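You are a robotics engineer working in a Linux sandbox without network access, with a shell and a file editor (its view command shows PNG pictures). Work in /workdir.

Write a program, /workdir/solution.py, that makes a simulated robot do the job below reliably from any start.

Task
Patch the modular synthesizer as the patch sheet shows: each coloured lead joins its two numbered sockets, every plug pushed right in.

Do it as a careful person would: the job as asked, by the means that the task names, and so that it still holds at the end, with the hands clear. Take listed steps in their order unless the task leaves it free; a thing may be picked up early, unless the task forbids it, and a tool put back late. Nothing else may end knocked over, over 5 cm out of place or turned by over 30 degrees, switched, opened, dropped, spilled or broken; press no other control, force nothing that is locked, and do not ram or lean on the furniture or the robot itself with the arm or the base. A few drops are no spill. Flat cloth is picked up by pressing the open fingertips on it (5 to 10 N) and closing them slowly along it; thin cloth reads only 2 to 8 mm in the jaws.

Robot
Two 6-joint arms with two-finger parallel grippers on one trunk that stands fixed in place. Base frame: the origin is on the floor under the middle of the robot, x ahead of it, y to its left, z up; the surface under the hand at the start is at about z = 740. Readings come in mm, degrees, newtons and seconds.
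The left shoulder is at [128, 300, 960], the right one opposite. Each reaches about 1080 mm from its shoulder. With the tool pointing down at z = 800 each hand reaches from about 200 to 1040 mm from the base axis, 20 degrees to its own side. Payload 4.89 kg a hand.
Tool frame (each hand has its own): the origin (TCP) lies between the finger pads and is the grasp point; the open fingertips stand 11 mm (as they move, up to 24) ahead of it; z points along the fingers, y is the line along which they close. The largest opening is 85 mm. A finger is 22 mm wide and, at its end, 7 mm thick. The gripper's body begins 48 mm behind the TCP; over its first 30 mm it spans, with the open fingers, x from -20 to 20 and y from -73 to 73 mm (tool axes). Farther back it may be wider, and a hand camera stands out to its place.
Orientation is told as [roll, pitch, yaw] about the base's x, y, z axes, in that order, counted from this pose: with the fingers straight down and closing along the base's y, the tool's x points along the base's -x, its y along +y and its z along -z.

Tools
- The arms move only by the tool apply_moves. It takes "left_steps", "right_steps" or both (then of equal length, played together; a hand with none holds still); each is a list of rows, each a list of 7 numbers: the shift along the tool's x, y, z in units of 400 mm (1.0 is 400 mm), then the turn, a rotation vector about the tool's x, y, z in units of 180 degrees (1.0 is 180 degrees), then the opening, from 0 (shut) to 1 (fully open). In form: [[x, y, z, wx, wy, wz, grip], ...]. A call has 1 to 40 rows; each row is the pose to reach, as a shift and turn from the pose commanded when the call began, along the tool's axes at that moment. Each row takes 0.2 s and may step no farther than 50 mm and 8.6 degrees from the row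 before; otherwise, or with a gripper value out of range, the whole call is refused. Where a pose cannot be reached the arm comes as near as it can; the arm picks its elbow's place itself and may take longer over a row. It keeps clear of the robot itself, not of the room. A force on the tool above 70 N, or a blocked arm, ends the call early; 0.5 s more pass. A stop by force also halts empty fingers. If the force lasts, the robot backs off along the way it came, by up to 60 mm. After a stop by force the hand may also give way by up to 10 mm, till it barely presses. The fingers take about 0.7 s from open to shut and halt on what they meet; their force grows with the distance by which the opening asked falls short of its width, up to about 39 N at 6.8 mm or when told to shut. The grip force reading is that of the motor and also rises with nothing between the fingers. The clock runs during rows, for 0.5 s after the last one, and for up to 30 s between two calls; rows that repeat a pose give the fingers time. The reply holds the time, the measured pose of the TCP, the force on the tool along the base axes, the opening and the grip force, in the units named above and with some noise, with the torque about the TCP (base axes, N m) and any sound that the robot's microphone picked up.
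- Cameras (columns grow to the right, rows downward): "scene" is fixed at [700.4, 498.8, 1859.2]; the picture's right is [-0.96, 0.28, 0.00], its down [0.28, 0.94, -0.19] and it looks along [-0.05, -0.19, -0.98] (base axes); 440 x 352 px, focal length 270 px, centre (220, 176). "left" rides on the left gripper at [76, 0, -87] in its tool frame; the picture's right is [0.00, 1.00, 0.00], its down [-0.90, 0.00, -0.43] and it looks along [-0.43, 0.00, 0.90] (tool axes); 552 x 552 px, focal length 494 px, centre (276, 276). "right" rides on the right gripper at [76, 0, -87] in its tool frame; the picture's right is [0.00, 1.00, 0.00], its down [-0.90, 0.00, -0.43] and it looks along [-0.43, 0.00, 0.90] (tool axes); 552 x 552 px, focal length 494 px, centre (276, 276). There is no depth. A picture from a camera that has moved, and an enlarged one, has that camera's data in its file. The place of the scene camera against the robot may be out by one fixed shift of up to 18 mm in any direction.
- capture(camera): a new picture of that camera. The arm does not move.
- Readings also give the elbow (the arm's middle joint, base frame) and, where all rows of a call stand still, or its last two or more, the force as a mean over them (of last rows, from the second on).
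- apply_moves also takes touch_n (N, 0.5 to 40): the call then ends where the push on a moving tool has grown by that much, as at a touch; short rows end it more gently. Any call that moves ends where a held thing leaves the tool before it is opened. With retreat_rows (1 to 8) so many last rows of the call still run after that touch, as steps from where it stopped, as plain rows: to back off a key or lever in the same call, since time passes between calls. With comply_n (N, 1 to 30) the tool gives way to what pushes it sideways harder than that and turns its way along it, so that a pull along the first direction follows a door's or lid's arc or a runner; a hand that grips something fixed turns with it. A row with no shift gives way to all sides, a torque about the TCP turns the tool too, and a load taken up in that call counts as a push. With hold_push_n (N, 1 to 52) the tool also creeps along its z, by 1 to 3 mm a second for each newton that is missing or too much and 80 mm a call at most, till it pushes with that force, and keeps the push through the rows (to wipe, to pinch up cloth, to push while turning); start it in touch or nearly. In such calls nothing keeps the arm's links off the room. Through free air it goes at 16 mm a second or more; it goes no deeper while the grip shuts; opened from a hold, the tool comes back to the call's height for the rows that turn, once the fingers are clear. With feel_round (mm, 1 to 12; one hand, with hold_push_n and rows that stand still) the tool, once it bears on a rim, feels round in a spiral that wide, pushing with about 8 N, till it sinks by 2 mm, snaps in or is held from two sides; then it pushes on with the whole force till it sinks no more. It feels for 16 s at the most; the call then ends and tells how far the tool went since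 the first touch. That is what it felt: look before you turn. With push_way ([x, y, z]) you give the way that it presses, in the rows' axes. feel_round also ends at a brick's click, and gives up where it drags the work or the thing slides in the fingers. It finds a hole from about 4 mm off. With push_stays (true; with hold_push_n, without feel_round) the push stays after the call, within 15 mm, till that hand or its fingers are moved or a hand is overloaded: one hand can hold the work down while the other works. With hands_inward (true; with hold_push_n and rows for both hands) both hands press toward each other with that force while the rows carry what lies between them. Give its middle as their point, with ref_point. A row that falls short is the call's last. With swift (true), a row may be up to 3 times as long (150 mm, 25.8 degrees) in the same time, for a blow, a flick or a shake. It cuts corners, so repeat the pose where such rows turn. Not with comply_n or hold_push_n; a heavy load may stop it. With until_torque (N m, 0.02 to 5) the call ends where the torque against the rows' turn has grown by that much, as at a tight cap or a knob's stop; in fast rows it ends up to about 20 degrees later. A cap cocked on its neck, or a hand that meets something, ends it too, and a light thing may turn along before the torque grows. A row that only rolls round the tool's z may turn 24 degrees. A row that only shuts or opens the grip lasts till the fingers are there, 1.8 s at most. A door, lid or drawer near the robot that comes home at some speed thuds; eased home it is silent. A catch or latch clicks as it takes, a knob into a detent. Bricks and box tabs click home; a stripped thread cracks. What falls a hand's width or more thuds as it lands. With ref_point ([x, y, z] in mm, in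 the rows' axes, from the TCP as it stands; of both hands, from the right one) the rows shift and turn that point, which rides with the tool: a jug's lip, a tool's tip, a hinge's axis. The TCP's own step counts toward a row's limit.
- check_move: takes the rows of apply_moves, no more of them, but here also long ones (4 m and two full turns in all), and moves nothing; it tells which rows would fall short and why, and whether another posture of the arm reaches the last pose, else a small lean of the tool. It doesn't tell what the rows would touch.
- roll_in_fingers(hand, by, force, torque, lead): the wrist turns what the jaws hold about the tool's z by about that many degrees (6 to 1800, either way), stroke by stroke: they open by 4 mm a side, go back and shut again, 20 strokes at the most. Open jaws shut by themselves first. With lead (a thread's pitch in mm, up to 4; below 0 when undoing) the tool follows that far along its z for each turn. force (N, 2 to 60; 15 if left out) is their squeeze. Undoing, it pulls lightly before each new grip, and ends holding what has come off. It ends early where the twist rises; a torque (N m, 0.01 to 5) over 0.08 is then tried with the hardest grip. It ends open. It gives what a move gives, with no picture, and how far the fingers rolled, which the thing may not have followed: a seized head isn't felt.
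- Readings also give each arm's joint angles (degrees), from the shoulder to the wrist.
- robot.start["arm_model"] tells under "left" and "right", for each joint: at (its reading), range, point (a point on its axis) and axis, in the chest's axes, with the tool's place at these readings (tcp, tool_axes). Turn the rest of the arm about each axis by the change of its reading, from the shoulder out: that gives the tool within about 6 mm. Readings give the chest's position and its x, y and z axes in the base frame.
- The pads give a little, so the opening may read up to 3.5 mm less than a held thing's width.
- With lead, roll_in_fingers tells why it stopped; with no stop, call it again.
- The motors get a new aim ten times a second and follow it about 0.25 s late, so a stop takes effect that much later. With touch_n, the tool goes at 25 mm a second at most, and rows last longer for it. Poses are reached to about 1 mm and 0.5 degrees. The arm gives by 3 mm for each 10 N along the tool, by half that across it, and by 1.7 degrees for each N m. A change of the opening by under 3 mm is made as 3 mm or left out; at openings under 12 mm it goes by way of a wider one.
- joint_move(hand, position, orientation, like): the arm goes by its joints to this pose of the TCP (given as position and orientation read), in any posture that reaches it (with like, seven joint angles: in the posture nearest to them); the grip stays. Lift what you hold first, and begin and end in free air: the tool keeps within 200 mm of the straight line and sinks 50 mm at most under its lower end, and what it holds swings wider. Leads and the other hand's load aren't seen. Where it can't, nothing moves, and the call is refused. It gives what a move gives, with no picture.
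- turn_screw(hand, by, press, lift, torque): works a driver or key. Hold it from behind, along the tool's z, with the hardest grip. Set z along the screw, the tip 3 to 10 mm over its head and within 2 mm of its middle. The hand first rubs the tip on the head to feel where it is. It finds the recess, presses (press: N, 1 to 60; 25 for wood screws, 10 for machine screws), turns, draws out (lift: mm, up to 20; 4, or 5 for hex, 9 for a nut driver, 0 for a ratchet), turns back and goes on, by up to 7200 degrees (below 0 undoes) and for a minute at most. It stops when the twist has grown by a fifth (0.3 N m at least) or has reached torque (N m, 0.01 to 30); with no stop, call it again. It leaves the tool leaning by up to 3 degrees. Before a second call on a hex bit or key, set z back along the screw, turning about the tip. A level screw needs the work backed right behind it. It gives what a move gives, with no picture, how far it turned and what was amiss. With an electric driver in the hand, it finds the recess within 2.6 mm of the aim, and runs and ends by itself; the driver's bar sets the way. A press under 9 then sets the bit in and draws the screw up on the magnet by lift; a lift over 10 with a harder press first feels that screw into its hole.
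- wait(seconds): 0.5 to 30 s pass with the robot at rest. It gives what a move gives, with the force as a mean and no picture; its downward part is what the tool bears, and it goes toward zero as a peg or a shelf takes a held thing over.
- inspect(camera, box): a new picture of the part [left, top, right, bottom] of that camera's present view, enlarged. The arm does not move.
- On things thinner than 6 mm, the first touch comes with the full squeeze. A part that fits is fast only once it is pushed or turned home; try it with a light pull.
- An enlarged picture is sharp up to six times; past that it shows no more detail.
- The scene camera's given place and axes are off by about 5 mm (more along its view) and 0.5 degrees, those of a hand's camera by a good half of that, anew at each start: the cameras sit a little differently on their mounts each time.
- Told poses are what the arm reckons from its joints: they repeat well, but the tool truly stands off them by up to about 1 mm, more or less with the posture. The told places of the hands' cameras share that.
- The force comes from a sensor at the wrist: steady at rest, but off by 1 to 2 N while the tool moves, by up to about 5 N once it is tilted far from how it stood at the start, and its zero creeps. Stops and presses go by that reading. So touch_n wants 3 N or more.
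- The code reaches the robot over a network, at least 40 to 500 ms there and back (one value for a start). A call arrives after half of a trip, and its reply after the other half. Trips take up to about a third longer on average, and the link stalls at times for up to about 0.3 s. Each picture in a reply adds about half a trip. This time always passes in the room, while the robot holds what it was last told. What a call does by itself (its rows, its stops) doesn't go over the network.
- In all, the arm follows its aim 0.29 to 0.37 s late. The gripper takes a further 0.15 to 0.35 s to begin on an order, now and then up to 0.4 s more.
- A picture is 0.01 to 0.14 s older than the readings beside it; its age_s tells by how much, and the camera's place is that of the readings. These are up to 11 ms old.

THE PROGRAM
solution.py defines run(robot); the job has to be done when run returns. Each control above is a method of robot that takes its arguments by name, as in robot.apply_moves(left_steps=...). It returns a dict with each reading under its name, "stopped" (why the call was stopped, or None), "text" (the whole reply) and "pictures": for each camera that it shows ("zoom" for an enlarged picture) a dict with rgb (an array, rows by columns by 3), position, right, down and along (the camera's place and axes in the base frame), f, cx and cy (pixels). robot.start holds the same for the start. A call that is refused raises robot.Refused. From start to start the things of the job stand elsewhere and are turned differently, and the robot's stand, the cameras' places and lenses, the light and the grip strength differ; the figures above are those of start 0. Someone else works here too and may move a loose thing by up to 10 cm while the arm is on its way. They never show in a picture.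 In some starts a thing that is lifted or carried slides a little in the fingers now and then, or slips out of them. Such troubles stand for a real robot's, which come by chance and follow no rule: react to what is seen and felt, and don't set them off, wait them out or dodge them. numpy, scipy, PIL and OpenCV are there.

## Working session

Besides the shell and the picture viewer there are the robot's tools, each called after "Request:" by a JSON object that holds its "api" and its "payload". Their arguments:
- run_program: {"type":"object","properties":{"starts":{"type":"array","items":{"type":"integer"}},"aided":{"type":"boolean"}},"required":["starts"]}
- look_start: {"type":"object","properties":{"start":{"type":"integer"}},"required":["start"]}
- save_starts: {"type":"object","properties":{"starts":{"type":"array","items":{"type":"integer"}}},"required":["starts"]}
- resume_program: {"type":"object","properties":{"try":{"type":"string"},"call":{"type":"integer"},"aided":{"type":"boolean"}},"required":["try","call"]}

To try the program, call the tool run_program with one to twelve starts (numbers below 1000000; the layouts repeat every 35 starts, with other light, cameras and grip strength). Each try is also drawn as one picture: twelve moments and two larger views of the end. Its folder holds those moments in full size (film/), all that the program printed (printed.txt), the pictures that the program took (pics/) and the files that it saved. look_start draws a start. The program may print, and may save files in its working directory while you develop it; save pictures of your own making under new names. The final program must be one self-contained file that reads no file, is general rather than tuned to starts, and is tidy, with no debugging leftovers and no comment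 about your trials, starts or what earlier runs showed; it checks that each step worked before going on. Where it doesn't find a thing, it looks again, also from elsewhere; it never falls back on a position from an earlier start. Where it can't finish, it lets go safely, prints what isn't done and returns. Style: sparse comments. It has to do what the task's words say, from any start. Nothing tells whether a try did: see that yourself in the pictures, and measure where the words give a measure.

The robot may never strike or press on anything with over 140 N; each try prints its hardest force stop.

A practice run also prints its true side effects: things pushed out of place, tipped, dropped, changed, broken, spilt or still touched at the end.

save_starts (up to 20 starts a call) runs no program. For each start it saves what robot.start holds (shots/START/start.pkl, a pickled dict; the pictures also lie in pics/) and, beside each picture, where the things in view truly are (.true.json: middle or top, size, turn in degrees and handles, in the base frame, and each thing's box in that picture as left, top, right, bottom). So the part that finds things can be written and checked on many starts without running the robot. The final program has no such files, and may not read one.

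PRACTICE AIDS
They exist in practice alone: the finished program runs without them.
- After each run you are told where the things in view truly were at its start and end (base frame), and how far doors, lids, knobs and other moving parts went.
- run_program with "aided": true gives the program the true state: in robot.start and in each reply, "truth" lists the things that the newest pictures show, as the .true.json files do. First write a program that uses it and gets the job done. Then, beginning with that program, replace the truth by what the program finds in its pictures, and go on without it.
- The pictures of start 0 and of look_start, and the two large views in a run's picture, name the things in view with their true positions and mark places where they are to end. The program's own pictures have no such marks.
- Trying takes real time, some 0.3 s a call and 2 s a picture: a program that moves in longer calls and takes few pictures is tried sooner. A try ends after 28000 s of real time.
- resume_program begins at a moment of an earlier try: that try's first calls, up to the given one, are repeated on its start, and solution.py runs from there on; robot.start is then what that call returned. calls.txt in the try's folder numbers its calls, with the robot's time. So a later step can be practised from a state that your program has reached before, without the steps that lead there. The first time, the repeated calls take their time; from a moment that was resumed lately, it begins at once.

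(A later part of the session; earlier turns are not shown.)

Request:
{"api": "run_program", "payload": {"starts": [42,43,44,45,46,47,48,49,50,51,52,53], "aided": true}}

```text
start 42: the program ran to its end; ended at 959 s after 519 calls; force stops 0; side effects: none; picture: runs/013_start42/film.png
truly, at the start (base frame, mm): blue synthesizer lead middle [513.0, 283.0, 749.0]; blue synthesizer plug middle [621.0, 206.0, 753.0], turned -135.0 degrees; blue synthesizer plug middle [592.0, 177.0, 753.0], turned -135.0 degrees; red synthesizer lead middle [926.0, 701.0, 749.0]; red synthesizer plug middle [1035.0, 627.0, 753.0], turned -133.0 degrees; red synthesizer plug middle [1007.0, 597.0, 753.0], turned -133.0 degrees; purple synthesizer lead middle [456.0, 225.0, 749.0]; purple synthesizer plug middle [563.0, 148.0, 753.0], turned -135.0 degrees; purple synthesizer plug middle [534.0, 119.0, 753.0], turned -135.0 degrees; green synthesizer lead middle [870.0, 642.0, 749.0]; green synthesizer plug middle [979.0, 567.0, 753.0], turned -133.0 degrees; green synthesizer plug middle [951.0, 537.0, 753.0], turned -133.0 degrees; white synthesizer lead middle [398.0, 166.0, 749.0]; white synthesizer plug middle [505.0, 89.0, 753.0], turned -135.0 degrees; white synthesizer plug middle [477.0, 60.0, 753.0], turned -135.0 degrees; yellow synthesizer lead middle [813.0, 582.0, 749.0]
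truly, at the end (base frame, mm): blue synthesizer lead middle [667.0, 319.0, 765.0]; blue synthesizer plug middle [794.0, 268.0, 788.0], turned -135.0 degrees; blue synthesizer plug middle [714.0, 187.0, 788.0], turned -135.0 degrees; red synthesizer lead middle [820.0, 455.0, 769.0]; red synthesizer plug middle [982.0, 456.0, 788.0], turned -135.0 degrees; red synthesizer plug middle [821.0, 295.0, 788.0], turned -135.0 degrees; purple synthesizer lead middle [626.0, 280.0, 765.0]; purple synthesizer plug middle [741.0, 214.0, 788.0], turned -135.0 degrees; purple synthesizer plug middle [687.0, 160.0, 788.0], turned -135.0 degrees; green synthesizer lead middle [767.0, 402.0, 768.0]; green synthesizer plug middle [929.0, 402.0, 788.0], turned -135.0 degrees; green synthesizer plug middle [768.0, 241.0, 788.0], turned -135.0 degrees; white synthesizer lead middle [560.0, 215.0, 768.0]; white synthesizer plug middle [660.0, 134.0, 788.0], turned -135.0 degrees; white synthesizer plug middle [633.0, 107.0, 788.0], turned -135.0 degrees; yellow synthesizer lead middle [783.0, 436.0, 763.0]
All plugs are home.

start 43: the program ran to its end; ended at 886 s after 520 calls; force stops 0; side effects: none; picture: runs/013_start43/film.png
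truly, at the start (base frame, mm): blue synthesizer lead middle [467.0, 249.0, 749.0]; blue synthesizer plug middle [577.0, 175.0, 753.0], turned -133.0 degrees; blue synthesizer plug middle [549.0, 145.0, 753.0], turned -133.0 degrees; red synthesizer lead middle [899.0, 659.0, 749.0]; red synthesizer plug middle [1006.0, 581.0, 753.0], turned -135.0 degrees; red synthesizer plug middle [977.0, 552.0, 753.0], turned -135.0 degrees; purple synthesizer lead middle [411.0, 189.0, 749.0]; purple synthesizer plug middle [520.0, 115.0, 753.0], turned -133.0 degrees; purple synthesizer plug middle [493.0, 85.0, 753.0], turned -133.0 degrees; green synthesizer lead middle [841.0, 601.0, 749.0]; green synthesizer plug middle [948.0, 523.0, 753.0], turned -135.0 degrees; green synthesizer plug middle [919.0, 495.0, 753.0], turned -135.0 degrees; white synthesizer lead middle [355.0, 130.0, 749.0]; white synthesizer plug middle [464.0, 55.0, 753.0], turned -133.0 degrees; white synthesizer plug middle [436.0, 25.0, 753.0], turned -133.0 degrees; yellow synthesizer lead middle [783.0, 543.0, 749.0]
truly, at the end (base frame, mm): blue synthesizer lead middle [631.0, 283.0, 765.0]; blue synthesizer plug middle [759.0, 233.0, 788.0], turned -135.0 degrees; blue synthesizer plug middle [678.0, 152.0, 788.0], turned -135.0 degrees; red synthesizer lead middle [785.0, 420.0, 768.0]; red synthesizer plug middle [947.0, 421.0, 788.0], turned -135.0 degrees; red synthesizer plug middle [786.0, 259.0, 788.0], turned -135.0 degrees; purple synthesizer lead middle [590.0, 244.0, 765.0]; purple synthesizer plug middle [705.0, 179.0, 788.0], turned -135.0 degrees; purple synthesizer plug middle [651.0, 125.0, 788.0], turned -135.0 degrees; green synthesizer lead middle [731.0, 366.0, 768.0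]; green synthesizer plug middle [893.0, 367.0, 788.0], turned -135.0 degrees; green synthesizer plug middle [732.0, 206.0, 788.0], turned -135.0 degrees; white synthesizer lead middle [524.0, 179.0, 768.0]; white synthesizer plug middle [625.0, 98.0, 788.0], turned -135.0 degrees; white synthesizer plug middle [598.0, 71.0, 788.0], turned -135.0 degrees; yellow synthesizer lead middle [748.0, 401.0, 763.0]
All plugs are home.

start 44: the program ran to its end; ended at 877 s after 528 calls; force stops 1, the hardest at 70 N; side effects: none; picture: runs/013_start44/film.png
truly, at the start (base frame, mm): blue synthesizer lead middle [514.0, 198.0, 749.0]; blue synthesizer plug middle [619.0, 117.0, 753.0], turned -137.0 degrees; blue synthesizer plug middle [589.0, 89.0, 753.0], turned -137.0 degrees; red synthesizer lead middle [924.0, 648.0, 749.0]; red synthesizer plug middle [1034.0, 573.0, 753.0], turned -133.0 degrees; red synthesizer plug middle [1006.0, 544.0, 753.0], turned -133.0 degrees; purple synthesizer lead middle [455.0, 142.0, 749.0]; purple synthesizer plug middle [559.0, 61.0, 753.0], turned -137.0 degrees; purple synthesizer plug middle [529.0, 33.0, 753.0], turned -137.0 degrees; green synthesizer lead middle [868.0, 588.0, 749.0]; green synthesizer plug middle [978.0, 513.0, 753.0], turned -133.0 degrees; green synthesizer plug middle [950.0, 484.0, 753.0], turned -133.0 degrees; white synthesizer lead middle [395.0, 86.0, 749.0]; white synthesizer plug middle [499.0, 5.0, 753.0], turned -137.0 degrees; white synthesizer plug middle [470.0, -23.0, 753.0], turned -137.0 degrees; yellow synthesizer lead middle [812.0, 528.0, 749.0]
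truly, at the end (base frame, mm): blue synthesizer lead middle [667.0, 248.0, 765.0]; blue synthesizer plug middle [794.0, 197.0, 788.0], turned -135.0 degrees; blue synthesizer plug middle [714.0, 117.0, 788.0], turned -135.0 degrees; red synthesizer lead middle [820.0, 384.0, 768.0]; red synthesizer plug middle [982.0, 385.0, 788.0], turned -135.0 degrees; red synthesizer plug middle [821.0, 224.0, 788.0], turned -135.0 degrees; purple synthesizer lead middle [625.0, 208.0, 765.0]; purple synthesizer plug middle [741.0, 143.0, 788.0], turned -135.0 degrees; purple synthesizer plug middle [687.0, 90.0, 788.0], turned -135.0 degrees; green synthesizer lead middle [766.0, 331.0, 768.0]; green synthesizer plug middle [929.0, 331.0, 788.0], turned -135.0 degrees; green synthesizer plug middle [768.0, 170.0, 788.0], turned -135.0 degrees; white synthesizer lead middle [560.0, 144.0, 768.0]; white synthesizer plug middle [660.0, 63.0, 788.0], turned -135.0 degrees; white synthesizer plug middle [633.0, 36.0, 788.0], turned -135.0 degrees; yellow synthesizer lead middle [783.0, 366.0, 763.0]
All plugs are home.

start 45: the program ran to its end; ended at 973 s after 532 calls; force stops 0; side effects: none; picture: runs/013_start45/film.png
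truly, at the start (base frame, mm): blue synthesizer lead middle [472.0, 297.0, 749.0]; blue synthesizer plug middle [577.0, 218.0, 753.0], turned -136.0 degrees; blue synthesizer plug middle [548.0, 189.0, 753.0], turned -136.0 degrees; red synthesizer lead middle [899.0, 730.0, 749.0]; red synthesizer plug middle [1006.0, 652.0, 753.0], turned -135.0 degrees; red synthesizer plug middle [977.0, 623.0, 753.0], turned -135.0 degrees; purple synthesizer lead middle [413.0, 240.0, 749.0]; purple synthesizer plug middle [518.0, 160.0, 753.0], turned -136.0 degrees; purple synthesizer plug middle [489.0, 132.0, 753.0], turned -136.0 degrees; green synthesizer lead middle [841.0, 672.0, 749.0]; green synthesizer plug middle [948.0, 594.0, 753.0], turned -135.0 degrees; green synthesizer plug middle [919.0, 565.0, 753.0], turned -135.0 degrees; white synthesizer lead middle [354.0, 183.0, 749.0]; white synthesizer plug middle [459.0, 103.0, 753.0], turned -136.0 degrees; white synthesizer plug middle [430.0, 75.0, 753.0], turned -136.0 degrees; yellow synthesizer lead middle [783.0, 614.0, 749.0]
truly, at the end (base frame, mm): blue synthesizer lead middle [631.0, 354.0, 765.0]; blue synthesizer plug middle [759.0, 303.0, 788.0], turned -135.0 degrees; blue synthesizer plug middle [678.0, 223.0, 788.0], turned -135.0 degrees; red synthesizer lead middle [785.0, 491.0, 769.0]; red synthesizer plug middle [947.0, 491.0, 788.0], turned -135.0 degrees; red synthesizer plug middle [786.0, 330.0, 788.0], turned -135.0 degrees; purple synthesizer lead middle [590.0, 314.0, 765.0]; purple synthesizer plug middle [705.0, 250.0, 788.0], turned -135.0 degrees; purple synthesizer plug middle [652.0, 196.0, 788.0], turned -135.0 degrees; green synthesizer lead middle [731.0, 437.0, 768.0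]; green synthesizer plug middle [893.0, 438.0, 788.0], turned -135.0 degrees; green synthesizer plug middle [732.0, 276.0, 788.0], turned -135.0 degrees; white synthesizer lead middle [524.0, 249.0, 768.0]; white synthesizer plug middle [625.0, 169.0, 788.0], turned -135.0 degrees; white synthesizer plug middle [598.0, 142.0, 788.0], turned -135.0 degrees; yellow synthesizer lead middle [748.0, 472.0, 763.0]
All plugs are home.

start 46: the program ran to its end; ended at 952 s after 557 calls; force stops 0; side effects: none; picture: runs/013_start46/film.png
truly, at the start (base frame, mm): blue synthesizer lead middle [462.0, 311.0, 749.0]; blue synthesizer plug middle [571.0, 237.0, 753.0], turned -133.0 degrees; blue synthesizer plug middle [543.0, 207.0, 753.0], turned -133.0 degrees; red synthesizer lead middle [895.0, 758.0, 749.0]; red synthesizer plug middle [1001.0, 680.0, 753.0], turned -135.0 degrees; red synthesizer plug middle [972.0, 651.0, 753.0], turned -135.0 degrees; purple synthesizer lead middle [406.0, 252.0, 749.0]; purple synthesizer plug middle [515.0, 177.0, 753.0], turned -133.0 degrees; purple synthesizer plug middle [487.0, 147.0, 753.0], turned -133.0 degrees; green synthesizer lead middle [836.0, 701.0, 749.0]; green synthesizer plug middle [942.0, 622.0, 753.0], turned -135.0 degrees; green synthesizer plug middle [913.0, 593.0, 753.0], turned -135.0 degrees; white synthesizer lead middle [350.0, 192.0, 749.0]; white synthesizer plug middle [458.0, 117.0, 753.0], turned -133.0 degrees; white synthesizer plug middle [431.0, 88.0, 753.0], turned -133.0 degrees; yellow synthesizer lead middle [778.0, 643.0, 749.0]
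truly, at the end (base frame, mm): blue synthesizer lead middle [631.0, 354.0, 765.0]; blue synthesizer plug middle [759.0, 303.0, 788.0], turned -135.0 degrees; blue synthesizer plug middle [679.0, 223.0, 788.0], turned -135.0 degrees; red synthesizer lead middle [785.0, 490.0, 768.0]; red synthesizer plug middle [947.0, 491.0, 788.0], turned -135.0 degrees; red synthesizer plug middle [786.0, 330.0, 788.0], turned -135.0 degrees; purple synthesizer lead middle [590.0, 314.0, 765.0]; purple synthesizer plug middle [705.0, 249.0, 788.0], turned -135.0 degrees; purple synthesizer plug middle [652.0, 196.0, 788.0], turned -135.0 degrees; green synthesizer lead middle [731.0, 437.0, 769.0]; green synthesizer plug middle [893.0, 437.0, 788.0], turned -135.0 degrees; green synthesizer plug middle [732.0, 276.0, 788.0], turned -135.0 degrees; white synthesizer lead middle [524.0, 249.0, 768.0]; white synthesizer plug middle [625.0, 169.0, 788.0], turned -135.0 degrees; white synthesizer plug middle [598.0, 142.0, 788.0], turned -135.0 degrees; yellow synthesizer lead middle [748.0, 471.0, 763.0]
All plugs are home.

start 47: the program ran to its end; ended at 1018 s after 524 calls; force stops 0; side effects: none; picture: runs/013_start47/film.png
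truly, at the start (base frame, mm): blue synthesizer lead middle [464.0, 231.0, 749.0]; blue synthesizer plug middle [574.0, 157.0, 753.0], turned -133.0 degrees; blue synthesizer plug middle [546.0, 127.0, 753.0], turned -133.0 degrees; red synthesizer lead middle [899.0, 659.0, 749.0]; red synthesizer plug middle [1006.0, 581.0, 753.0], turned -135.0 degrees; red synthesizer plug middle [977.0, 552.0, 753.0], turned -135.0 degrees; purple synthesizer lead middle [409.0, 171.0, 749.0]; purple synthesizer plug middle [518.0, 97.0, 753.0], turned -133.0 degrees; purple synthesizer plug middle [491.0, 67.0, 753.0], turned -133.0 degrees; green synthesizer lead middle [841.0, 601.0, 749.0]; green synthesizer plug middle [948.0, 523.0, 753.0], turned -135.0 degrees; green synthesizer plug middle [919.0, 495.0, 753.0], turned -135.0 degrees; white synthesizer lead middle [353.0, 111.0, 749.0]; white synthesizer plug middle [462.0, 37.0, 753.0], turned -133.0 degrees; white synthesizer plug middle [435.0, 7.0, 753.0], turned -133.0 degrees; yellow synthesizer lead middle [783.0, 543.0, 749.0]
truly, at the end (base frame, mm): blue synthesizer lead middle [631.0, 283.0, 765.0]; blue synthesizer plug middle [759.0, 233.0, 788.0], turned -135.0 degrees; blue synthesizer plug middle [678.0, 152.0, 788.0], turned -135.0 degrees; red synthesizer lead middle [785.0, 420.0, 769.0]; red synthesizer plug middle [947.0, 421.0, 788.0], turned -135.0 degrees; red synthesizer plug middle [786.0, 260.0, 788.0], turned -135.0 degrees; purple synthesizer lead middle [590.0, 244.0, 765.0]; purple synthesizer plug middle [705.0, 179.0, 788.0], turned -135.0 degrees; purple synthesizer plug middle [652.0, 125.0, 788.0], turned -135.0 degrees; green synthesizer lead middle [731.0, 367.0, 768.0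]; green synthesizer plug middle [893.0, 367.0, 788.0], turned -135.0 degrees; green synthesizer plug middle [732.0, 206.0, 788.0], turned -135.0 degrees; white synthesizer lead middle [524.0, 179.0, 768.0]; white synthesizer plug middle [625.0, 98.0, 788.0], turned -135.0 degrees; white synthesizer plug middle [598.0, 71.0, 788.0], turned -135.0 degrees; yellow synthesizer lead middle [748.0, 401.0, 763.0]
All plugs are home.

start 48: the program ran to its end; ended at 909 s after 520 calls; force stops 0; side effects: none; picture: runs/013_start48/film.png
truly, at the start (base frame, mm): blue synthesizer lead middle [456.0, 305.0, 749.0]; blue synthesizer plug middle [564.0, 229.0, 753.0], turned -134.0 degrees; blue synthesizer plug middle [535.0, 200.0, 753.0], turned -134.0 degrees; red synthesizer lead middle [906.0, 751.0, 749.0]; red synthesizer plug middle [1011.0, 670.0, 753.0], turned -137.0 degrees; red synthesizer plug middle [981.0, 642.0, 753.0], turned -137.0 degrees; purple synthesizer lead middle [399.0, 247.0, 749.0]; purple synthesizer plug middle [506.0, 170.0, 753.0], turned -134.0 degrees; purple synthesizer plug middle [478.0, 141.0, 753.0], turned -134.0 degrees; green synthesizer lead middle [847.0, 695.0, 749.0]; green synthesizer plug middle [951.0, 614.0, 753.0], turned -137.0 degrees; green synthesizer plug middle [921.0, 586.0, 753.0], turned -137.0 degrees; white synthesizer lead middle [342.0, 188.0, 749.0]; white synthesizer plug middle [449.0, 112.0, 753.0], turned -134.0 degrees; white synthesizer plug middle [420.0, 83.0, 753.0], turned -134.0 degrees; yellow synthesizer lead middle [787.0, 639.0, 749.0]
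truly, at the end (base frame, mm): blue synthesizer lead middle [631.0, 354.0, 765.0]; blue synthesizer plug middle [759.0, 303.0, 788.0], turned -135.0 degrees; blue synthesizer plug middle [678.0, 223.0, 788.0], turned -135.0 degrees; red synthesizer lead middle [785.0, 491.0, 768.0]; red synthesizer plug middle [947.0, 491.0, 788.0], turned -135.0 degrees; red synthesizer plug middle [786.0, 330.0, 788.0], turned -135.0 degrees; purple synthesizer lead middle [589.0, 314.0, 765.0]; purple synthesizer plug middle [705.0, 250.0, 788.0], turned -135.0 degrees; purple synthesizer plug middle [652.0, 196.0, 788.0], turned -135.0 degrees; green synthesizer lead middle [731.0, 437.0, 768.0]; green synthesizer plug middle [893.0, 438.0, 788.0], turned -135.0 degrees; green synthesizer plug middle [732.0, 277.0, 788.0], turned -135.0 degrees; white synthesizer lead middle [524.0, 250.0, 767.0]; white synthesizer plug middle [625.0, 169.0, 788.0], turned -135.0 degrees; white synthesizer plug middle [598.0, 142.0, 788.0], turned -135.0 degrees; yellow synthesizer lead middle [748.0, 472.0, 763.0]
All plugs are home.

start 49: the program ran to its end; ended at 875 s after 524 calls; force stops 0; side effects: none; picture: runs/013_start49/film.png
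truly, at the start (base frame, mm): blue synthesizer lead middle [467.0, 251.0, 749.0]; blue synthesizer plug middle [576.0, 177.0, 753.0], turned -133.0 degrees; blue synthesizer plug middle [548.0, 147.0, 753.0], turned -133.0 degrees; red synthesizer lead middle [899.0, 659.0, 749.0]; red synthesizer plug middle [1006.0, 582.0, 753.0], turned -135.0 degrees; red synthesizer plug middle [977.0, 553.0, 753.0], turned -135.0 degrees; purple synthesizer lead middle [411.0, 192.0, 749.0]; purple synthesizer plug middle [520.0, 117.0, 753.0], turned -133.0 degrees; purple synthesizer plug middle [492.0, 87.0, 753.0], turned -133.0 degrees; green synthesizer lead middle [841.0, 601.0, 749.0]; green synthesizer plug middle [948.0, 524.0, 753.0], turned -135.0 degrees; green synthesizer plug middle [919.0, 495.0, 753.0], turned -135.0 degrees; white synthesizer lead middle [355.0, 132.0, 749.0]; white synthesizer plug middle [464.0, 57.0, 753.0], turned -133.0 degrees; white synthesizer plug middle [436.0, 28.0, 753.0], turned -133.0 degrees; yellow synthesizer lead middle [783.0, 543.0, 749.0]
truly, at the end (base frame, mm): blue synthesizer lead middle [631.0, 283.0, 765.0]; blue synthesizer plug middle [759.0, 233.0, 788.0], turned -135.0 degrees; blue synthesizer plug middle [678.0, 152.0, 788.0], turned -135.0 degrees; red synthesizer lead middle [784.0, 420.0, 769.0]; red synthesizer plug middle [947.0, 421.0, 788.0], turned -135.0 degrees; red synthesizer plug middle [786.0, 260.0, 788.0], turned -135.0 degrees; purple synthesizer lead middle [590.0, 244.0, 765.0]; purple synthesizer plug middle [705.0, 179.0, 788.0], turned -135.0 degrees; purple synthesizer plug middle [651.0, 125.0, 788.0], turned -135.0 degrees; green synthesizer lead middle [731.0, 367.0, 768.0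]; green synthesizer plug middle [893.0, 367.0, 788.0], turned -135.0 degrees; green synthesizer plug middle [732.0, 206.0, 788.0], turned -135.0 degrees; white synthesizer lead middle [524.0, 179.0, 768.0]; white synthesizer plug middle [625.0, 98.0, 788.0], turned -135.0 degrees; white synthesizer plug middle [598.0, 71.0, 788.0], turned -135.0 degrees; yellow synthesizer lead middle [748.0, 401.0, 763.0]
All plugs are home.

start 50: the program ran to its end; ended at 999 s after 521 calls; force stops 0; side effects: none; picture: runs/013_start50/film.png
truly, at the start (base frame, mm): blue synthesizer lead middle [455.0, 248.0, 749.0]; blue synthesizer plug middle [564.0, 174.0, 753.0], turned -133.0 degrees; blue synthesizer plug middle [536.0, 144.0, 753.0], turned -133.0 degrees; red synthesizer lead middle [898.0, 683.0, 749.0]; red synthesizer plug middle [1005.0, 605.0, 753.0], turned -135.0 degrees; red synthesizer plug middle [976.0, 576.0, 753.0], turned -135.0 degrees; purple synthesizer lead middle [399.0, 189.0, 749.0]; purple synthesizer plug middle [508.0, 114.0, 753.0], turned -133.0 degrees; purple synthesizer plug middle [480.0, 85.0, 753.0], turned -133.0 degrees; green synthesizer lead middle [840.0, 625.0, 749.0]; green synthesizer plug middle [947.0, 547.0, 753.0], turned -135.0 degrees; green synthesizer plug middle [918.0, 518.0, 753.0], turned -135.0 degrees; white synthesizer lead middle [343.0, 129.0, 749.0]; white synthesizer plug middle [452.0, 54.0, 753.0], turned -133.0 degrees; white synthesizer plug middle [424.0, 25.0, 753.0], turned -133.0 degrees; yellow synthesizer lead middle [782.0, 566.0, 749.0]
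truly, at the end (base frame, mm): blue synthesizer lead middle [631.0, 283.0, 765.0]; blue synthesizer plug middle [759.0, 233.0, 788.0], turned -135.0 degrees; blue synthesizer plug middle [678.0, 152.0, 788.0], turned -135.0 degrees; red synthesizer lead middle [784.0, 420.0, 768.0]; red synthesizer plug middle [947.0, 421.0, 788.0], turned -135.0 degrees; red synthesizer plug middle [786.0, 260.0, 788.0], turned -135.0 degrees; purple synthesizer lead middle [590.0, 244.0, 765.0]; purple synthesizer plug middle [705.0, 179.0, 788.0], turned -135.0 degrees; purple synthesizer plug middle [652.0, 125.0, 788.0], turned -135.0 degrees; green synthesizer lead middle [731.0, 366.0, 769.0]; green synthesizer plug middle [893.0, 367.0, 788.0], turned -135.0 degrees; green synthesizer plug middle [732.0, 206.0, 788.0], turned -135.0 degrees; white synthesizer lead middle [525.0, 179.0, 768.0]; white synthesizer plug middle [625.0, 98.0, 788.0], turned -135.0 degrees; white synthesizer plug middle [598.0, 71.0, 788.0], turned -135.0 degrees; yellow synthesizer lead middle [748.0, 401.0, 763.0]
All plugs are home.

start 51: the program ran to its end; ended at 916 s after 530 calls; force stops 0; side effects: none; picture: runs/013_start51/film.png
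truly, at the start (base frame, mm): blue synthesizer lead middle [445.0, 237.0, 749.0]; blue synthesizer plug middle [559.0, 170.0, 753.0], turned -130.0 degrees; blue synthesizer plug middle [533.0, 138.0, 753.0], turned -130.0 degrees; red synthesizer lead middle [899.0, 659.0, 749.0]; red synthesizer plug middle [1006.0, 581.0, 753.0], turned -135.0 degrees; red synthesizer plug middle [977.0, 552.0, 753.0], turned -135.0 degrees; purple synthesizer lead middle [393.0, 174.0, 749.0]; purple synthesizer plug middle [506.0, 107.0, 753.0], turned -130.0 degrees; purple synthesizer plug middle [480.0, 75.0, 753.0], turned -130.0 degrees; green synthesizer lead middle [841.0, 601.0, 749.0]; green synthesizer plug middle [948.0, 523.0, 753.0], turned -135.0 degrees; green synthesizer plug middle [919.0, 495.0, 753.0], turned -135.0 degrees; white synthesizer lead middle [341.0, 111.0, 749.0]; white synthesizer plug middle [454.0, 44.0, 753.0], turned -130.0 degrees; white synthesizer plug middle [428.0, 12.0, 753.0], turned -130.0 degrees; yellow synthesizer lead middle [783.0, 543.0, 749.0]
truly, at the end (base frame, mm): blue synthesizer lead middle [631.0, 283.0, 765.0]; blue synthesizer plug middle [759.0, 232.0, 788.0], turned -135.0 degrees; blue synthesizer plug middle [678.0, 152.0, 788.0], turned -135.0 degrees; red synthesizer lead middle [785.0, 420.0, 769.0]; red synthesizer plug middle [947.0, 420.0, 788.0], turned -135.0 degrees; red synthesizer plug middle [786.0, 259.0, 788.0], turned -135.0 degrees; purple synthesizer lead middle [589.0, 243.0, 765.0]; purple synthesizer plug middle [705.0, 179.0, 788.0], turned -135.0 degrees; purple synthesizer plug middle [652.0, 125.0, 788.0], turned -135.0 degrees; green synthesizer lead middle [731.0, 367.0, 768.0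]; green synthesizer plug middle [893.0, 367.0, 788.0], turned -135.0 degrees; green synthesizer plug middle [732.0, 206.0, 788.0], turned -135.0 degrees; white synthesizer lead middle [523.0, 178.0, 768.0]; white synthesizer plug middle [625.0, 98.0, 788.0], turned -135.0 degrees; white synthesizer plug middle [598.0, 71.0, 788.0], turned -135.0 degrees; yellow synthesizer lead middle [748.0, 401.0, 763.0]
All plugs are home.

start 52: the program ran to its end; ended at 954 s after 542 calls; force stops 0; side effects: none; picture: runs/013_start52/film.png
truly, at the start (base frame, mm): blue synthesizer lead middle [477.0, 230.0, 749.0]; blue synthesizer plug middle [583.0, 152.0, 753.0], turned -135.0 degrees; blue synthesizer plug middle [554.0, 123.0, 753.0], turned -135.0 degrees; red synthesizer lead middle [899.0, 659.0, 749.0]; red synthesizer plug middle [1006.0, 581.0, 753.0], turned -135.0 degrees; red synthesizer plug middle [977.0, 552.0, 753.0], turned -135.0 degrees; purple synthesizer lead middle [418.0, 172.0, 749.0]; purple synthesizer plug middle [525.0, 94.0, 753.0], turned -135.0 degrees; purple synthesizer plug middle [496.0, 65.0, 753.0], turned -135.0 degrees; green synthesizer lead middle [841.0, 601.0, 749.0]; green synthesizer plug middle [948.0, 523.0, 753.0], turned -135.0 degrees; green synthesizer plug middle [919.0, 495.0, 753.0], turned -135.0 degrees; white synthesizer lead middle [360.0, 114.0, 749.0]; white synthesizer plug middle [466.0, 36.0, 753.0], turned -135.0 degrees; white synthesizer plug middle [437.0, 7.0, 753.0], turned -135.0 degrees; yellow synthesizer lead middle [783.0, 543.0, 749.0]
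truly, at the end (base frame, mm): blue synthesizer lead middle [631.0, 283.0, 765.0]; blue synthesizer plug middle [759.0, 232.0, 788.0], turned -135.0 degrees; blue synthesizer plug middle [679.0, 152.0, 788.0], turned -135.0 degrees; red synthesizer lead middle [784.0, 420.0, 769.0]; red synthesizer plug middle [947.0, 421.0, 788.0], turned -135.0 degrees; red synthesizer plug middle [786.0, 259.0, 788.0], turned -135.0 degrees; purple synthesizer lead middle [590.0, 243.0, 765.0]; purple synthesizer plug middle [705.0, 179.0, 788.0], turned -135.0 degrees; purple synthesizer plug middle [652.0, 125.0, 788.0], turned -135.0 degrees; green synthesizer lead middle [731.0, 367.0, 768.0]; green synthesizer plug middle [893.0, 367.0, 788.0], turned -135.0 degrees; green synthesizer plug middle [732.0, 206.0, 788.0], turned -135.0 degrees; white synthesizer lead middle [525.0, 179.0, 768.0]; white synthesizer plug middle [625.0, 98.0, 788.0], turned -135.0 degrees; white synthesizer plug middle [598.0, 71.0, 788.0], turned -135.0 degrees; yellow synthesizer lead middle [748.0, 401.0, 763.0]
All plugs are home.

start 53: the program ran to its end; ended at 927 s after 521 calls; force stops 0; side effects: none; picture: runs/013_start53/film.png
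truly, at the start (base frame, mm): blue synthesizer lead middle [458.0, 246.0, 749.0]; blue synthesizer plug middle [566.0, 170.0, 753.0], turned -134.0 degrees; blue synthesizer plug middle [538.0, 140.0, 753.0], turned -134.0 degrees; red synthesizer lead middle [901.0, 675.0, 749.0]; red synthesizer plug middle [1005.0, 594.0, 753.0], turned -136.0 degrees; red synthesizer plug middle [976.0, 566.0, 753.0], turned -136.0 degrees; purple synthesizer lead middle [401.0, 187.0, 749.0]; purple synthesizer plug middle [509.0, 111.0, 753.0], turned -134.0 degrees; purple synthesizer plug middle [481.0, 82.0, 753.0], turned -134.0 degrees; green synthesizer lead middle [841.0, 618.0, 749.0]; green synthesizer plug middle [946.0, 538.0, 753.0], turned -136.0 degrees; green synthesizer plug middle [916.0, 510.0, 753.0], turned -136.0 degrees; white synthesizer lead middle [344.0, 128.0, 749.0]; white synthesizer plug middle [452.0, 52.0, 753.0], turned -134.0 degrees; white synthesizer plug middle [424.0, 22.0, 753.0], turned -134.0 degrees; yellow synthesizer lead middle [782.0, 562.0, 749.0]
truly, at the end (base frame, mm): blue synthesizer lead middle [631.0, 283.0, 765.0]; blue synthesizer plug middle [759.0, 233.0, 788.0], turned -135.0 degrees; blue synthesizer plug middle [678.0, 152.0, 788.0], turned -135.0 degrees; red synthesizer lead middle [785.0, 420.0, 768.0]; red synthesizer plug middle [947.0, 421.0, 788.0], turned -135.0 degrees; red synthesizer plug middle [786.0, 260.0, 788.0], turned -135.0 degrees; purple synthesizer lead middle [590.0, 244.0, 765.0]; purple synthesizer plug middle [705.0, 179.0, 788.0], turned -135.0 degrees; purple synthesizer plug middle [652.0, 125.0, 788.0], turned -135.0 degrees; green synthesizer lead middle [731.0, 366.0, 768.0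]; green synthesizer plug middle [893.0, 367.0, 788.0], turned -135.0 degrees; green synthesizer plug middle [732.0, 206.0, 788.0], turned -135.0 degrees; white synthesizer lead middle [525.0, 179.0, 768.0]; white synthesizer plug middle [625.0, 98.0, 788.0], turned -135.0 degrees; white synthesizer plug middle [598.0, 71.0, 788.0], turned -135.0 degrees; yellow synthesizer lead middle [748.0, 401.0, 763.0]
All plugs are home.
```

```bash
cd /workdir && ls && ls runs | tail -30 && wc -l src/* && cat build.sh
```

```text
build.sh
cal8.pkl
cands.pkl
candstat.py
cols.pkl
colstat.py
core.py
devlib.py
devtail.py
exp2.py
exp3.py
exp4.py
exp5.py
exp6.py
exp7.py
exp_state.py
explore1.py
forces.py
geo.py
heldstat.py
kin.py
logs.py
mkset.py
montage.py
pics
pushes.py
rl.py
runs
set10.pkl
shots
solution.py
src
start0
t_arm.py
t_cal.py
t_fit.py
t_fit2.py
t_fit3.py
t_fit4.py
t_plug.py
t_plug2.py
t_row.py
t_seat.py
t_white.py
tr.py
view
008_start20
008_start22
008_start24
008_start3
008_start30
008_start5
008_start7
008_start9
009_start0
009_start1
009_start3
009_start5
010_start0
010_start2
010_start4
010_start6
011_start2
012_start2
013_start42
013_start43
013_start44
013_start45
013_start46
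013_start47
013_start48
013_start49
013_start50
013_start51
013_start52
013_start53
   53 src/00_head.py
   60 src/10_view.py
  125 src/20_panel.py
   47 src/22_digits.py
   53 src/25_sheet.py
  174 src/30_plug.py
  128 src/40_arm.py
   45 src/45_grasp.py
  448 src/50_job.py
 1133 total
#!/bin/bash
cd /workdir; cat src/[0-9]*.py devtail.py > core.py
if [ "$1" = final ]; then cat src/[0-9]*.py | grep -v '#dev$' > solution.py; else cp core.py solution.py; fi
```

```bash
cd /workdir && cat src/00_head.py src/10_view.py src/40_arm.py src/45_grasp.py
```

```text
"""Patch a modular synthesizer as its patch sheet shows, with the left arm and its hand camera."""
import itertools

import cv2
import numpy as np
from scipy.optimize import least_squares, minimize
from scipy.spatial.transform import Rotation

UP = np.array([0.0, 0.0, 1.0])
TABLE_Z = 740.0
TRAY_Z = 746.0

# The synthesizer (mm). Its frame has the origin on the panel, midway along the row of sockets.
SOCKETS = 14
PITCH = 38.0
SOCKET_HEIGHT = 47.0
CASE_HALF_WIDTH = 287.0

# A plug (mm), measured along its axis from the middle of the barrel.
RADIUS = 7.5
BARREL = 17.0
TIP = 47.0


def unit(v):
    return v / np.linalg.norm(v, axis=-1, keepdims=True)


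def direction(heading, pitch=0.0):
    h, p = np.radians(heading), np.radians(pitch)
    return np.stack([np.cos(h) * np.cos(p), np.sin(h) * np.cos(p), np.sin(p) + 0 * h], -1)


def heading_of(v):
    return float(np.degrees(np.arctan2(v[1], v[0])))


def wrap(angle):
    return (angle + 180.0) % 360.0 - 180.0


def corners(*spans):
    return np.array(list(itertools.product(*spans)), float)


def turn(rotvec):
    return Rotation.from_rotvec(rotvec).as_matrix()


def rotvec_of(matrix):
    return Rotation.from_matrix(matrix).as_rotvec()


class View:
    """A picture and its camera; mount is the camera's shift and turn from its told place."""

    def __init__(self, picture, mount=np.zeros(6)):
        self.picture = picture
        self.rgb = np.asarray(picture["rgb"])[..., :3]
        self.f = picture["f"]
        self.centre = np.array([picture["cx"], picture["cy"]], float)
        axes = np.array([picture["right"], picture["down"], picture["along"]], float).T
        self.position = np.asarray(picture["position"], float) + axes @ mount[:3]
        self.axes = axes @ turn(np.radians(mount[3:]))
        self.logs = np.log(cv2.GaussianBlur(self.rgb.astype(np.float32), (0, 0), 0.7) + 12)
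        self.hand = picture.get("hand", [])

    def without(self, image, bodies=()):
        """A copy of the image with NaN on the hand and on these convex bodies."""
        image = image.copy()
        for points in (*self.hand, *bodies):
            pixels = self.project(points).clip(-9e3, 9e3).astype(np.int32)
            cv2.fillConvexPoly(image, cv2.convexHull(pixels), (np.nan,) * 4)
        return image

    def project(self, points):
        local = (points - self.position) @ self.axes
        return self.centre + self.f * local[..., :2] / np.maximum(local[..., 2:], 1.0)

    def rays(self, pixels):
        flat = (np.asarray(pixels, float) - self.centre) / self.f
        return unit(np.concatenate([flat, np.ones_like(flat[..., :1])], -1) @ self.axes.T)

    def hit(self, pixels, point, normal=UP):
        rays = self.rays(pixels)
        return self.position + rays * ((point - self.position) @ normal / (rays @ normal))[..., None]

    def sees(self, points, margin=0):
        pixels = self.project(points)
        return ((pixels > margin) & (pixels < np.array(self.rgb.shape[1::-1]) - margin)).all(-1)


def sample(image, pixels):
    """The image's values at these pixels, NaN outside of it."""
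    grid = (pixels - 0.5).astype(np.float32)
    grid = grid.reshape(-1, pixels.shape[-2], 2)
    values = cv2.remap(image, grid, None, cv2.INTER_LINEAR, borderMode=cv2.BORDER_CONSTANT,
                       borderValue=(np.nan,) * 4)
    return values.reshape(pixels.shape[:-1] + image.shape[2:])


def circle(radius, count=12):
    angles = np.arange(count) * 2 * np.pi / count
    return radius * np.stack([np.cos(angles), np.sin(angles)], -1)


def peaks(score, size, least):
    """Rows and columns of the local maxima, the highest first."""
    rows, columns = np.nonzero((score >= cv2.dilate(score, np.ones((size, size)))) & (score > least))
    order = np.argsort(-score[rows, columns])
    return rows[order], columns[order]


FLIP = np.diag([-1.0, 1.0, -1.0])
WIDEST = 85.0


def tool_axes(angles):
    """From heading, tilt (the fingers lean along the heading) and roll about the heading."""
    angles = np.asarray(angles, float)
    return Rotation.from_euler("ZXY", angles[..., [0, 2, 1]] * [1, 1, -1], degrees=True).as_matrix() @ FLIP


def hand_bodies(gap):
    """Convex bodies round the fingers, their links and the palm, in the tool frame."""
    half, end = gap / 2, 24.5 - 12.5 * (gap / WIDEST) ** 2
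    bodies = [corners((-22, 22), (-75, 75), (-50, -70))]
    for side in ([1, 1, 1], [1, -1, 1]):
        knuckle = corners((-14, 14), (half + 6, half + 24), (end - 38, end - 52))
        bodies += [corners((-12, 12), (half - 1.5, half + 9), (end - 40, end)) * side,
                   np.r_[corners((-12, 12), (half + 3, half + 14), (end - 16,)), knuckle] * side,
                   np.r_[corners((-14, 14), (half + 10, 60), (-48,)), knuckle] * side]
    return bodies


class Arm:
    def __init__(self, robot, hand):
        self.robot, self.hand = robot, hand
        start = robot.start
        model = start["arm_model"][hand]
        chest, origin = np.array(start["chest axes"]).T, np.array(start["chest position"])
        self.limits = np.array(model["range"])
        self.rest = np.array(model["at"])
        self.pivots = np.array(model["point"]) @ chest.T + origin
        self.hinges = np.array(model["axis"]) @ chest.T
        self.rest_pose = chest @ model["tcp"] + origin, chest @ np.array(model["tool_axes"]).T
        self.snaps = 0
        self.read(start)
        self.opening = min(self.gap, WIDEST)

    def read(self, reply):
        self.stopped = reply["stopped"]
        self.snaps += "snap" in str(reply.get("heard"))
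        self.position = np.array(reply[f"{self.hand}_position"], float)
        self.axes = Rotation.from_euler("xyz", reply[f"{self.hand}_orientation"], degrees=True).as_matrix() @ FLIP
        self.force = np.array(reply[f"{self.hand}_wrist_force"], float)
        self.torque = np.array(reply[f"{self.hand}_ft_torque"], float)
        self.gap = reply[f"{self.hand}_finger_gap"]
        self.joints = np.array(reply[f"{self.hand}_joint angles"], float)
        self.angles = Rotation.from_matrix(self.axes @ FLIP).as_euler("ZXY", degrees=True)[[0, 2, 1]] * [1, -1, 1]
        self.angles[0] = self.unwound(self.position, self.angles[0])
        trace("  ", self.hand[0], reply["time_s"], self.position, self.angles, "F", self.force, "gap", self.gap, (self.stopped or "")[:150], reply.get("heard") or "")  #dev

    def unwound(self, position, heading):
        """The heading as the last joint gets there, without passing its stop."""
        bearing = heading_of(position - self.pivots[0])
        return bearing + wrap(heading - bearing)

    def reaches(self, position, angles):
        joints, wanted = self.joints.copy(), tool_axes(angles)
        joints[6] -= self.angles[0] - self.unwound(position, angles[0])
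        for _ in range(60):
            joints = joints.clip(*self.limits.T)
            spin, shift, pivots, hinges = np.eye(3), np.zeros(3), [], []
            for pivot, hinge, change in zip(self.pivots, self.hinges, np.radians(joints - self.rest)):
                pivots.append(spin @ pivot + shift)
                hinges.append(spin @ hinge)
                spin = spin @ turn(hinge * change)
                shift = pivots[-1] - spin @ pivot
            tcp, axes = spin @ self.rest_pose[0] + shift, spin @ self.rest_pose[1]
            error = np.r_[position - tcp, 200 * rotvec_of(wanted @ axes.T)]
            if np.linalg.norm(error) < 0.5:
                return joints[3] > 22 and abs(joints[6]) < self.limits[6, 1] - 5
            slopes = np.vstack([np.cross(hinges, tcp - np.array(pivots)).T, 200 * np.array(hinges).T])
            step = np.linalg.solve(slopes.T @ slopes + 25 * np.eye(len(joints)), slopes.T @ error)
            joints += np.degrees(step * min(1.0, 0.3 / np.abs(step).max()))
        return False

    def follow(self, waypoints, step=40.0, opening=None, **options):
        """Goes through (position, angles) waypoints in straight lines; False if it was stopped."""
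        if opening is not None:
            self.opening = opening
        poses, last = [], np.r_[self.position, self.angles]
        for position, angles in waypoints:
            pose = np.r_[position, self.unwound(position, angles[0]), angles[1:]]
            change = pose - last
            count = max(np.linalg.norm(change[:3]) / step, np.abs(change[3:]).sum() / 7.5, 1)
            poses += list(np.linspace(last, pose, int(np.ceil(count)) + 1)[1:])
            last = pose
        poses.append(last)
        while poses:
            rows = []
            while poses and len(rows) < 40:
                spin = rotvec_of(self.axes.T @ tool_axes(poses[0][3:])) / np.pi
                if np.linalg.norm(spin) > 0.8:
                    break
                shift = self.axes.T @ (poses.pop(0)[:3] - self.position) / 400
                rows.append([float(v) for v in (*shift, *spin, self.opening / WIDEST)])
            self.read(self.robot.apply_moves(**{f"{self.hand}_steps": rows}, **options))
            if self.stopped:
                return False
        return True

    def go(self, position, angles=None, **options):
        return self.follow([(position, self.angles if angles is None else angles)], **options)

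    def shift(self, by, **options):
        return self.go(self.position + by, **options)

    def nudge(self, shift, spin, pivot):
        """Moves the aim a little, whatever the load: a shift, and a turn (degrees) about the pivot."""
        row = np.r_[shift @ self.axes / 400, spin @ self.axes / 180, self.opening / WIDEST].tolist()
        self.read(self.robot.apply_moves(**{f"{self.hand}_steps": [row] * 3},
                                         ref_point=((pivot - self.position) @ self.axes).tolist()))

    def stay(self, count, **options):
        rows = [[0.0] * 6 + [self.opening / WIDEST]] * count
        self.read(self.robot.apply_moves(**{f"{self.hand}_steps": rows}, **options))

    def grip(self, opening):
        self.opening = opening
        self.stay(3)

    def holds(self):
        return self.opening == 0 and self.gap > 2.5

    def picture(self):
        picture = self.robot.capture(camera=self.hand)["pictures"][self.hand]
        return dict(picture, hand=[self.position + body @ self.axes.T for body in hand_bodies(self.gap)])


def filled(*spans):
    return corners(*(np.linspace(low, high, int((high - low) / 14) + 2) for low, high in spans))


HAND = np.r_[filled((-11, 11), (-19, 19), (-10, 24)), filled((-14, 14), (-38, 38), (-45, -15)),
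             filled((-20, 20), (-62, 62), (-78, -48)), filled((-42, 42), (-42, 42), (-160, -80)),
             filled((55, 98), (-25, 25), (-108, -68))]


def grasp_position(plug, angles):
    """The TCP at which the pads hold the barrel behind its middle and just clear what it lies on."""
    axes = tool_axes(angles)
    tips = corners((-11, 11), (-16, 16), (23.7,)) @ axes.T
    rise = -tips[:, 2].min() - RADIUS + 0.7
    back = 22.0 * axes[:, 2] @ plug.axis - 1.0
    across = np.cross(axes[:, 1], plug.axis)
    return plug.centre - back * plug.axis + across * rise / across[2]


def hand_clears(panel, plugged, position, angles):
    """Whether the hand keeps off the case, its knobs and the plugs in these sockets."""
    right, inward, up = panel.local(position + HAND @ tool_axes(angles).T).T
    case = (np.abs(right) < CASE_HALF_WIDTH + 3) & (inward > -6) & (up < top_of(inward) + 5 + 25 * (inward > 45))
    beside = np.abs(right[:, None] - panel.offset(list(plugged))).min(1, initial=99.0)
    return not (case | (beside < 10) & (inward > -50) & (inward < 0) & (up < 10)).any()


def held_pose(held, tip, heading):
    """The tool pose that puts a held plug level, with its tip here."""
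    tilt = np.degrees(np.arctan2(held.axis[2] * -np.sign(held.axis[0]), abs(held.axis[0])))
    angles = (heading - np.degrees(np.arcsin(held.axis[1])) + 180 * (held.axis[0] > 0), tilt, 0.0)
    return tip - tool_axes(angles) @ held.tip, angles


def fit_held(view, colour, arm, held):
    """Refits a plug in the fingers; held and the result are in the tool frame."""
    def place(x):
        slant = np.arctan2(held.axis[2], -held.axis[0]) + np.radians(x[:, 3])
        axes = unit(np.stack([-np.cos(slant), np.radians(x[:, 4]), np.sin(slant)], -1))
        return arm.position + (held.centre * [1, 0, 1] + x[:, :3]) @ arm.axes.T, axes @ arm.axes.T
    plug = max((fit_plug([view], colour, place, np.array(spread), EDGES)
                for spread in ((2.0, 0.5, 2.0, 2.5, 0.5), (5.0, 0.5, 5.0, 8.0, 0.5))), key=lambda fit: fit.score)
    return Plug(arm.axes.T @ (plug.centre - arm.position), arm.axes.T @ plug.axis, plug.score)
```

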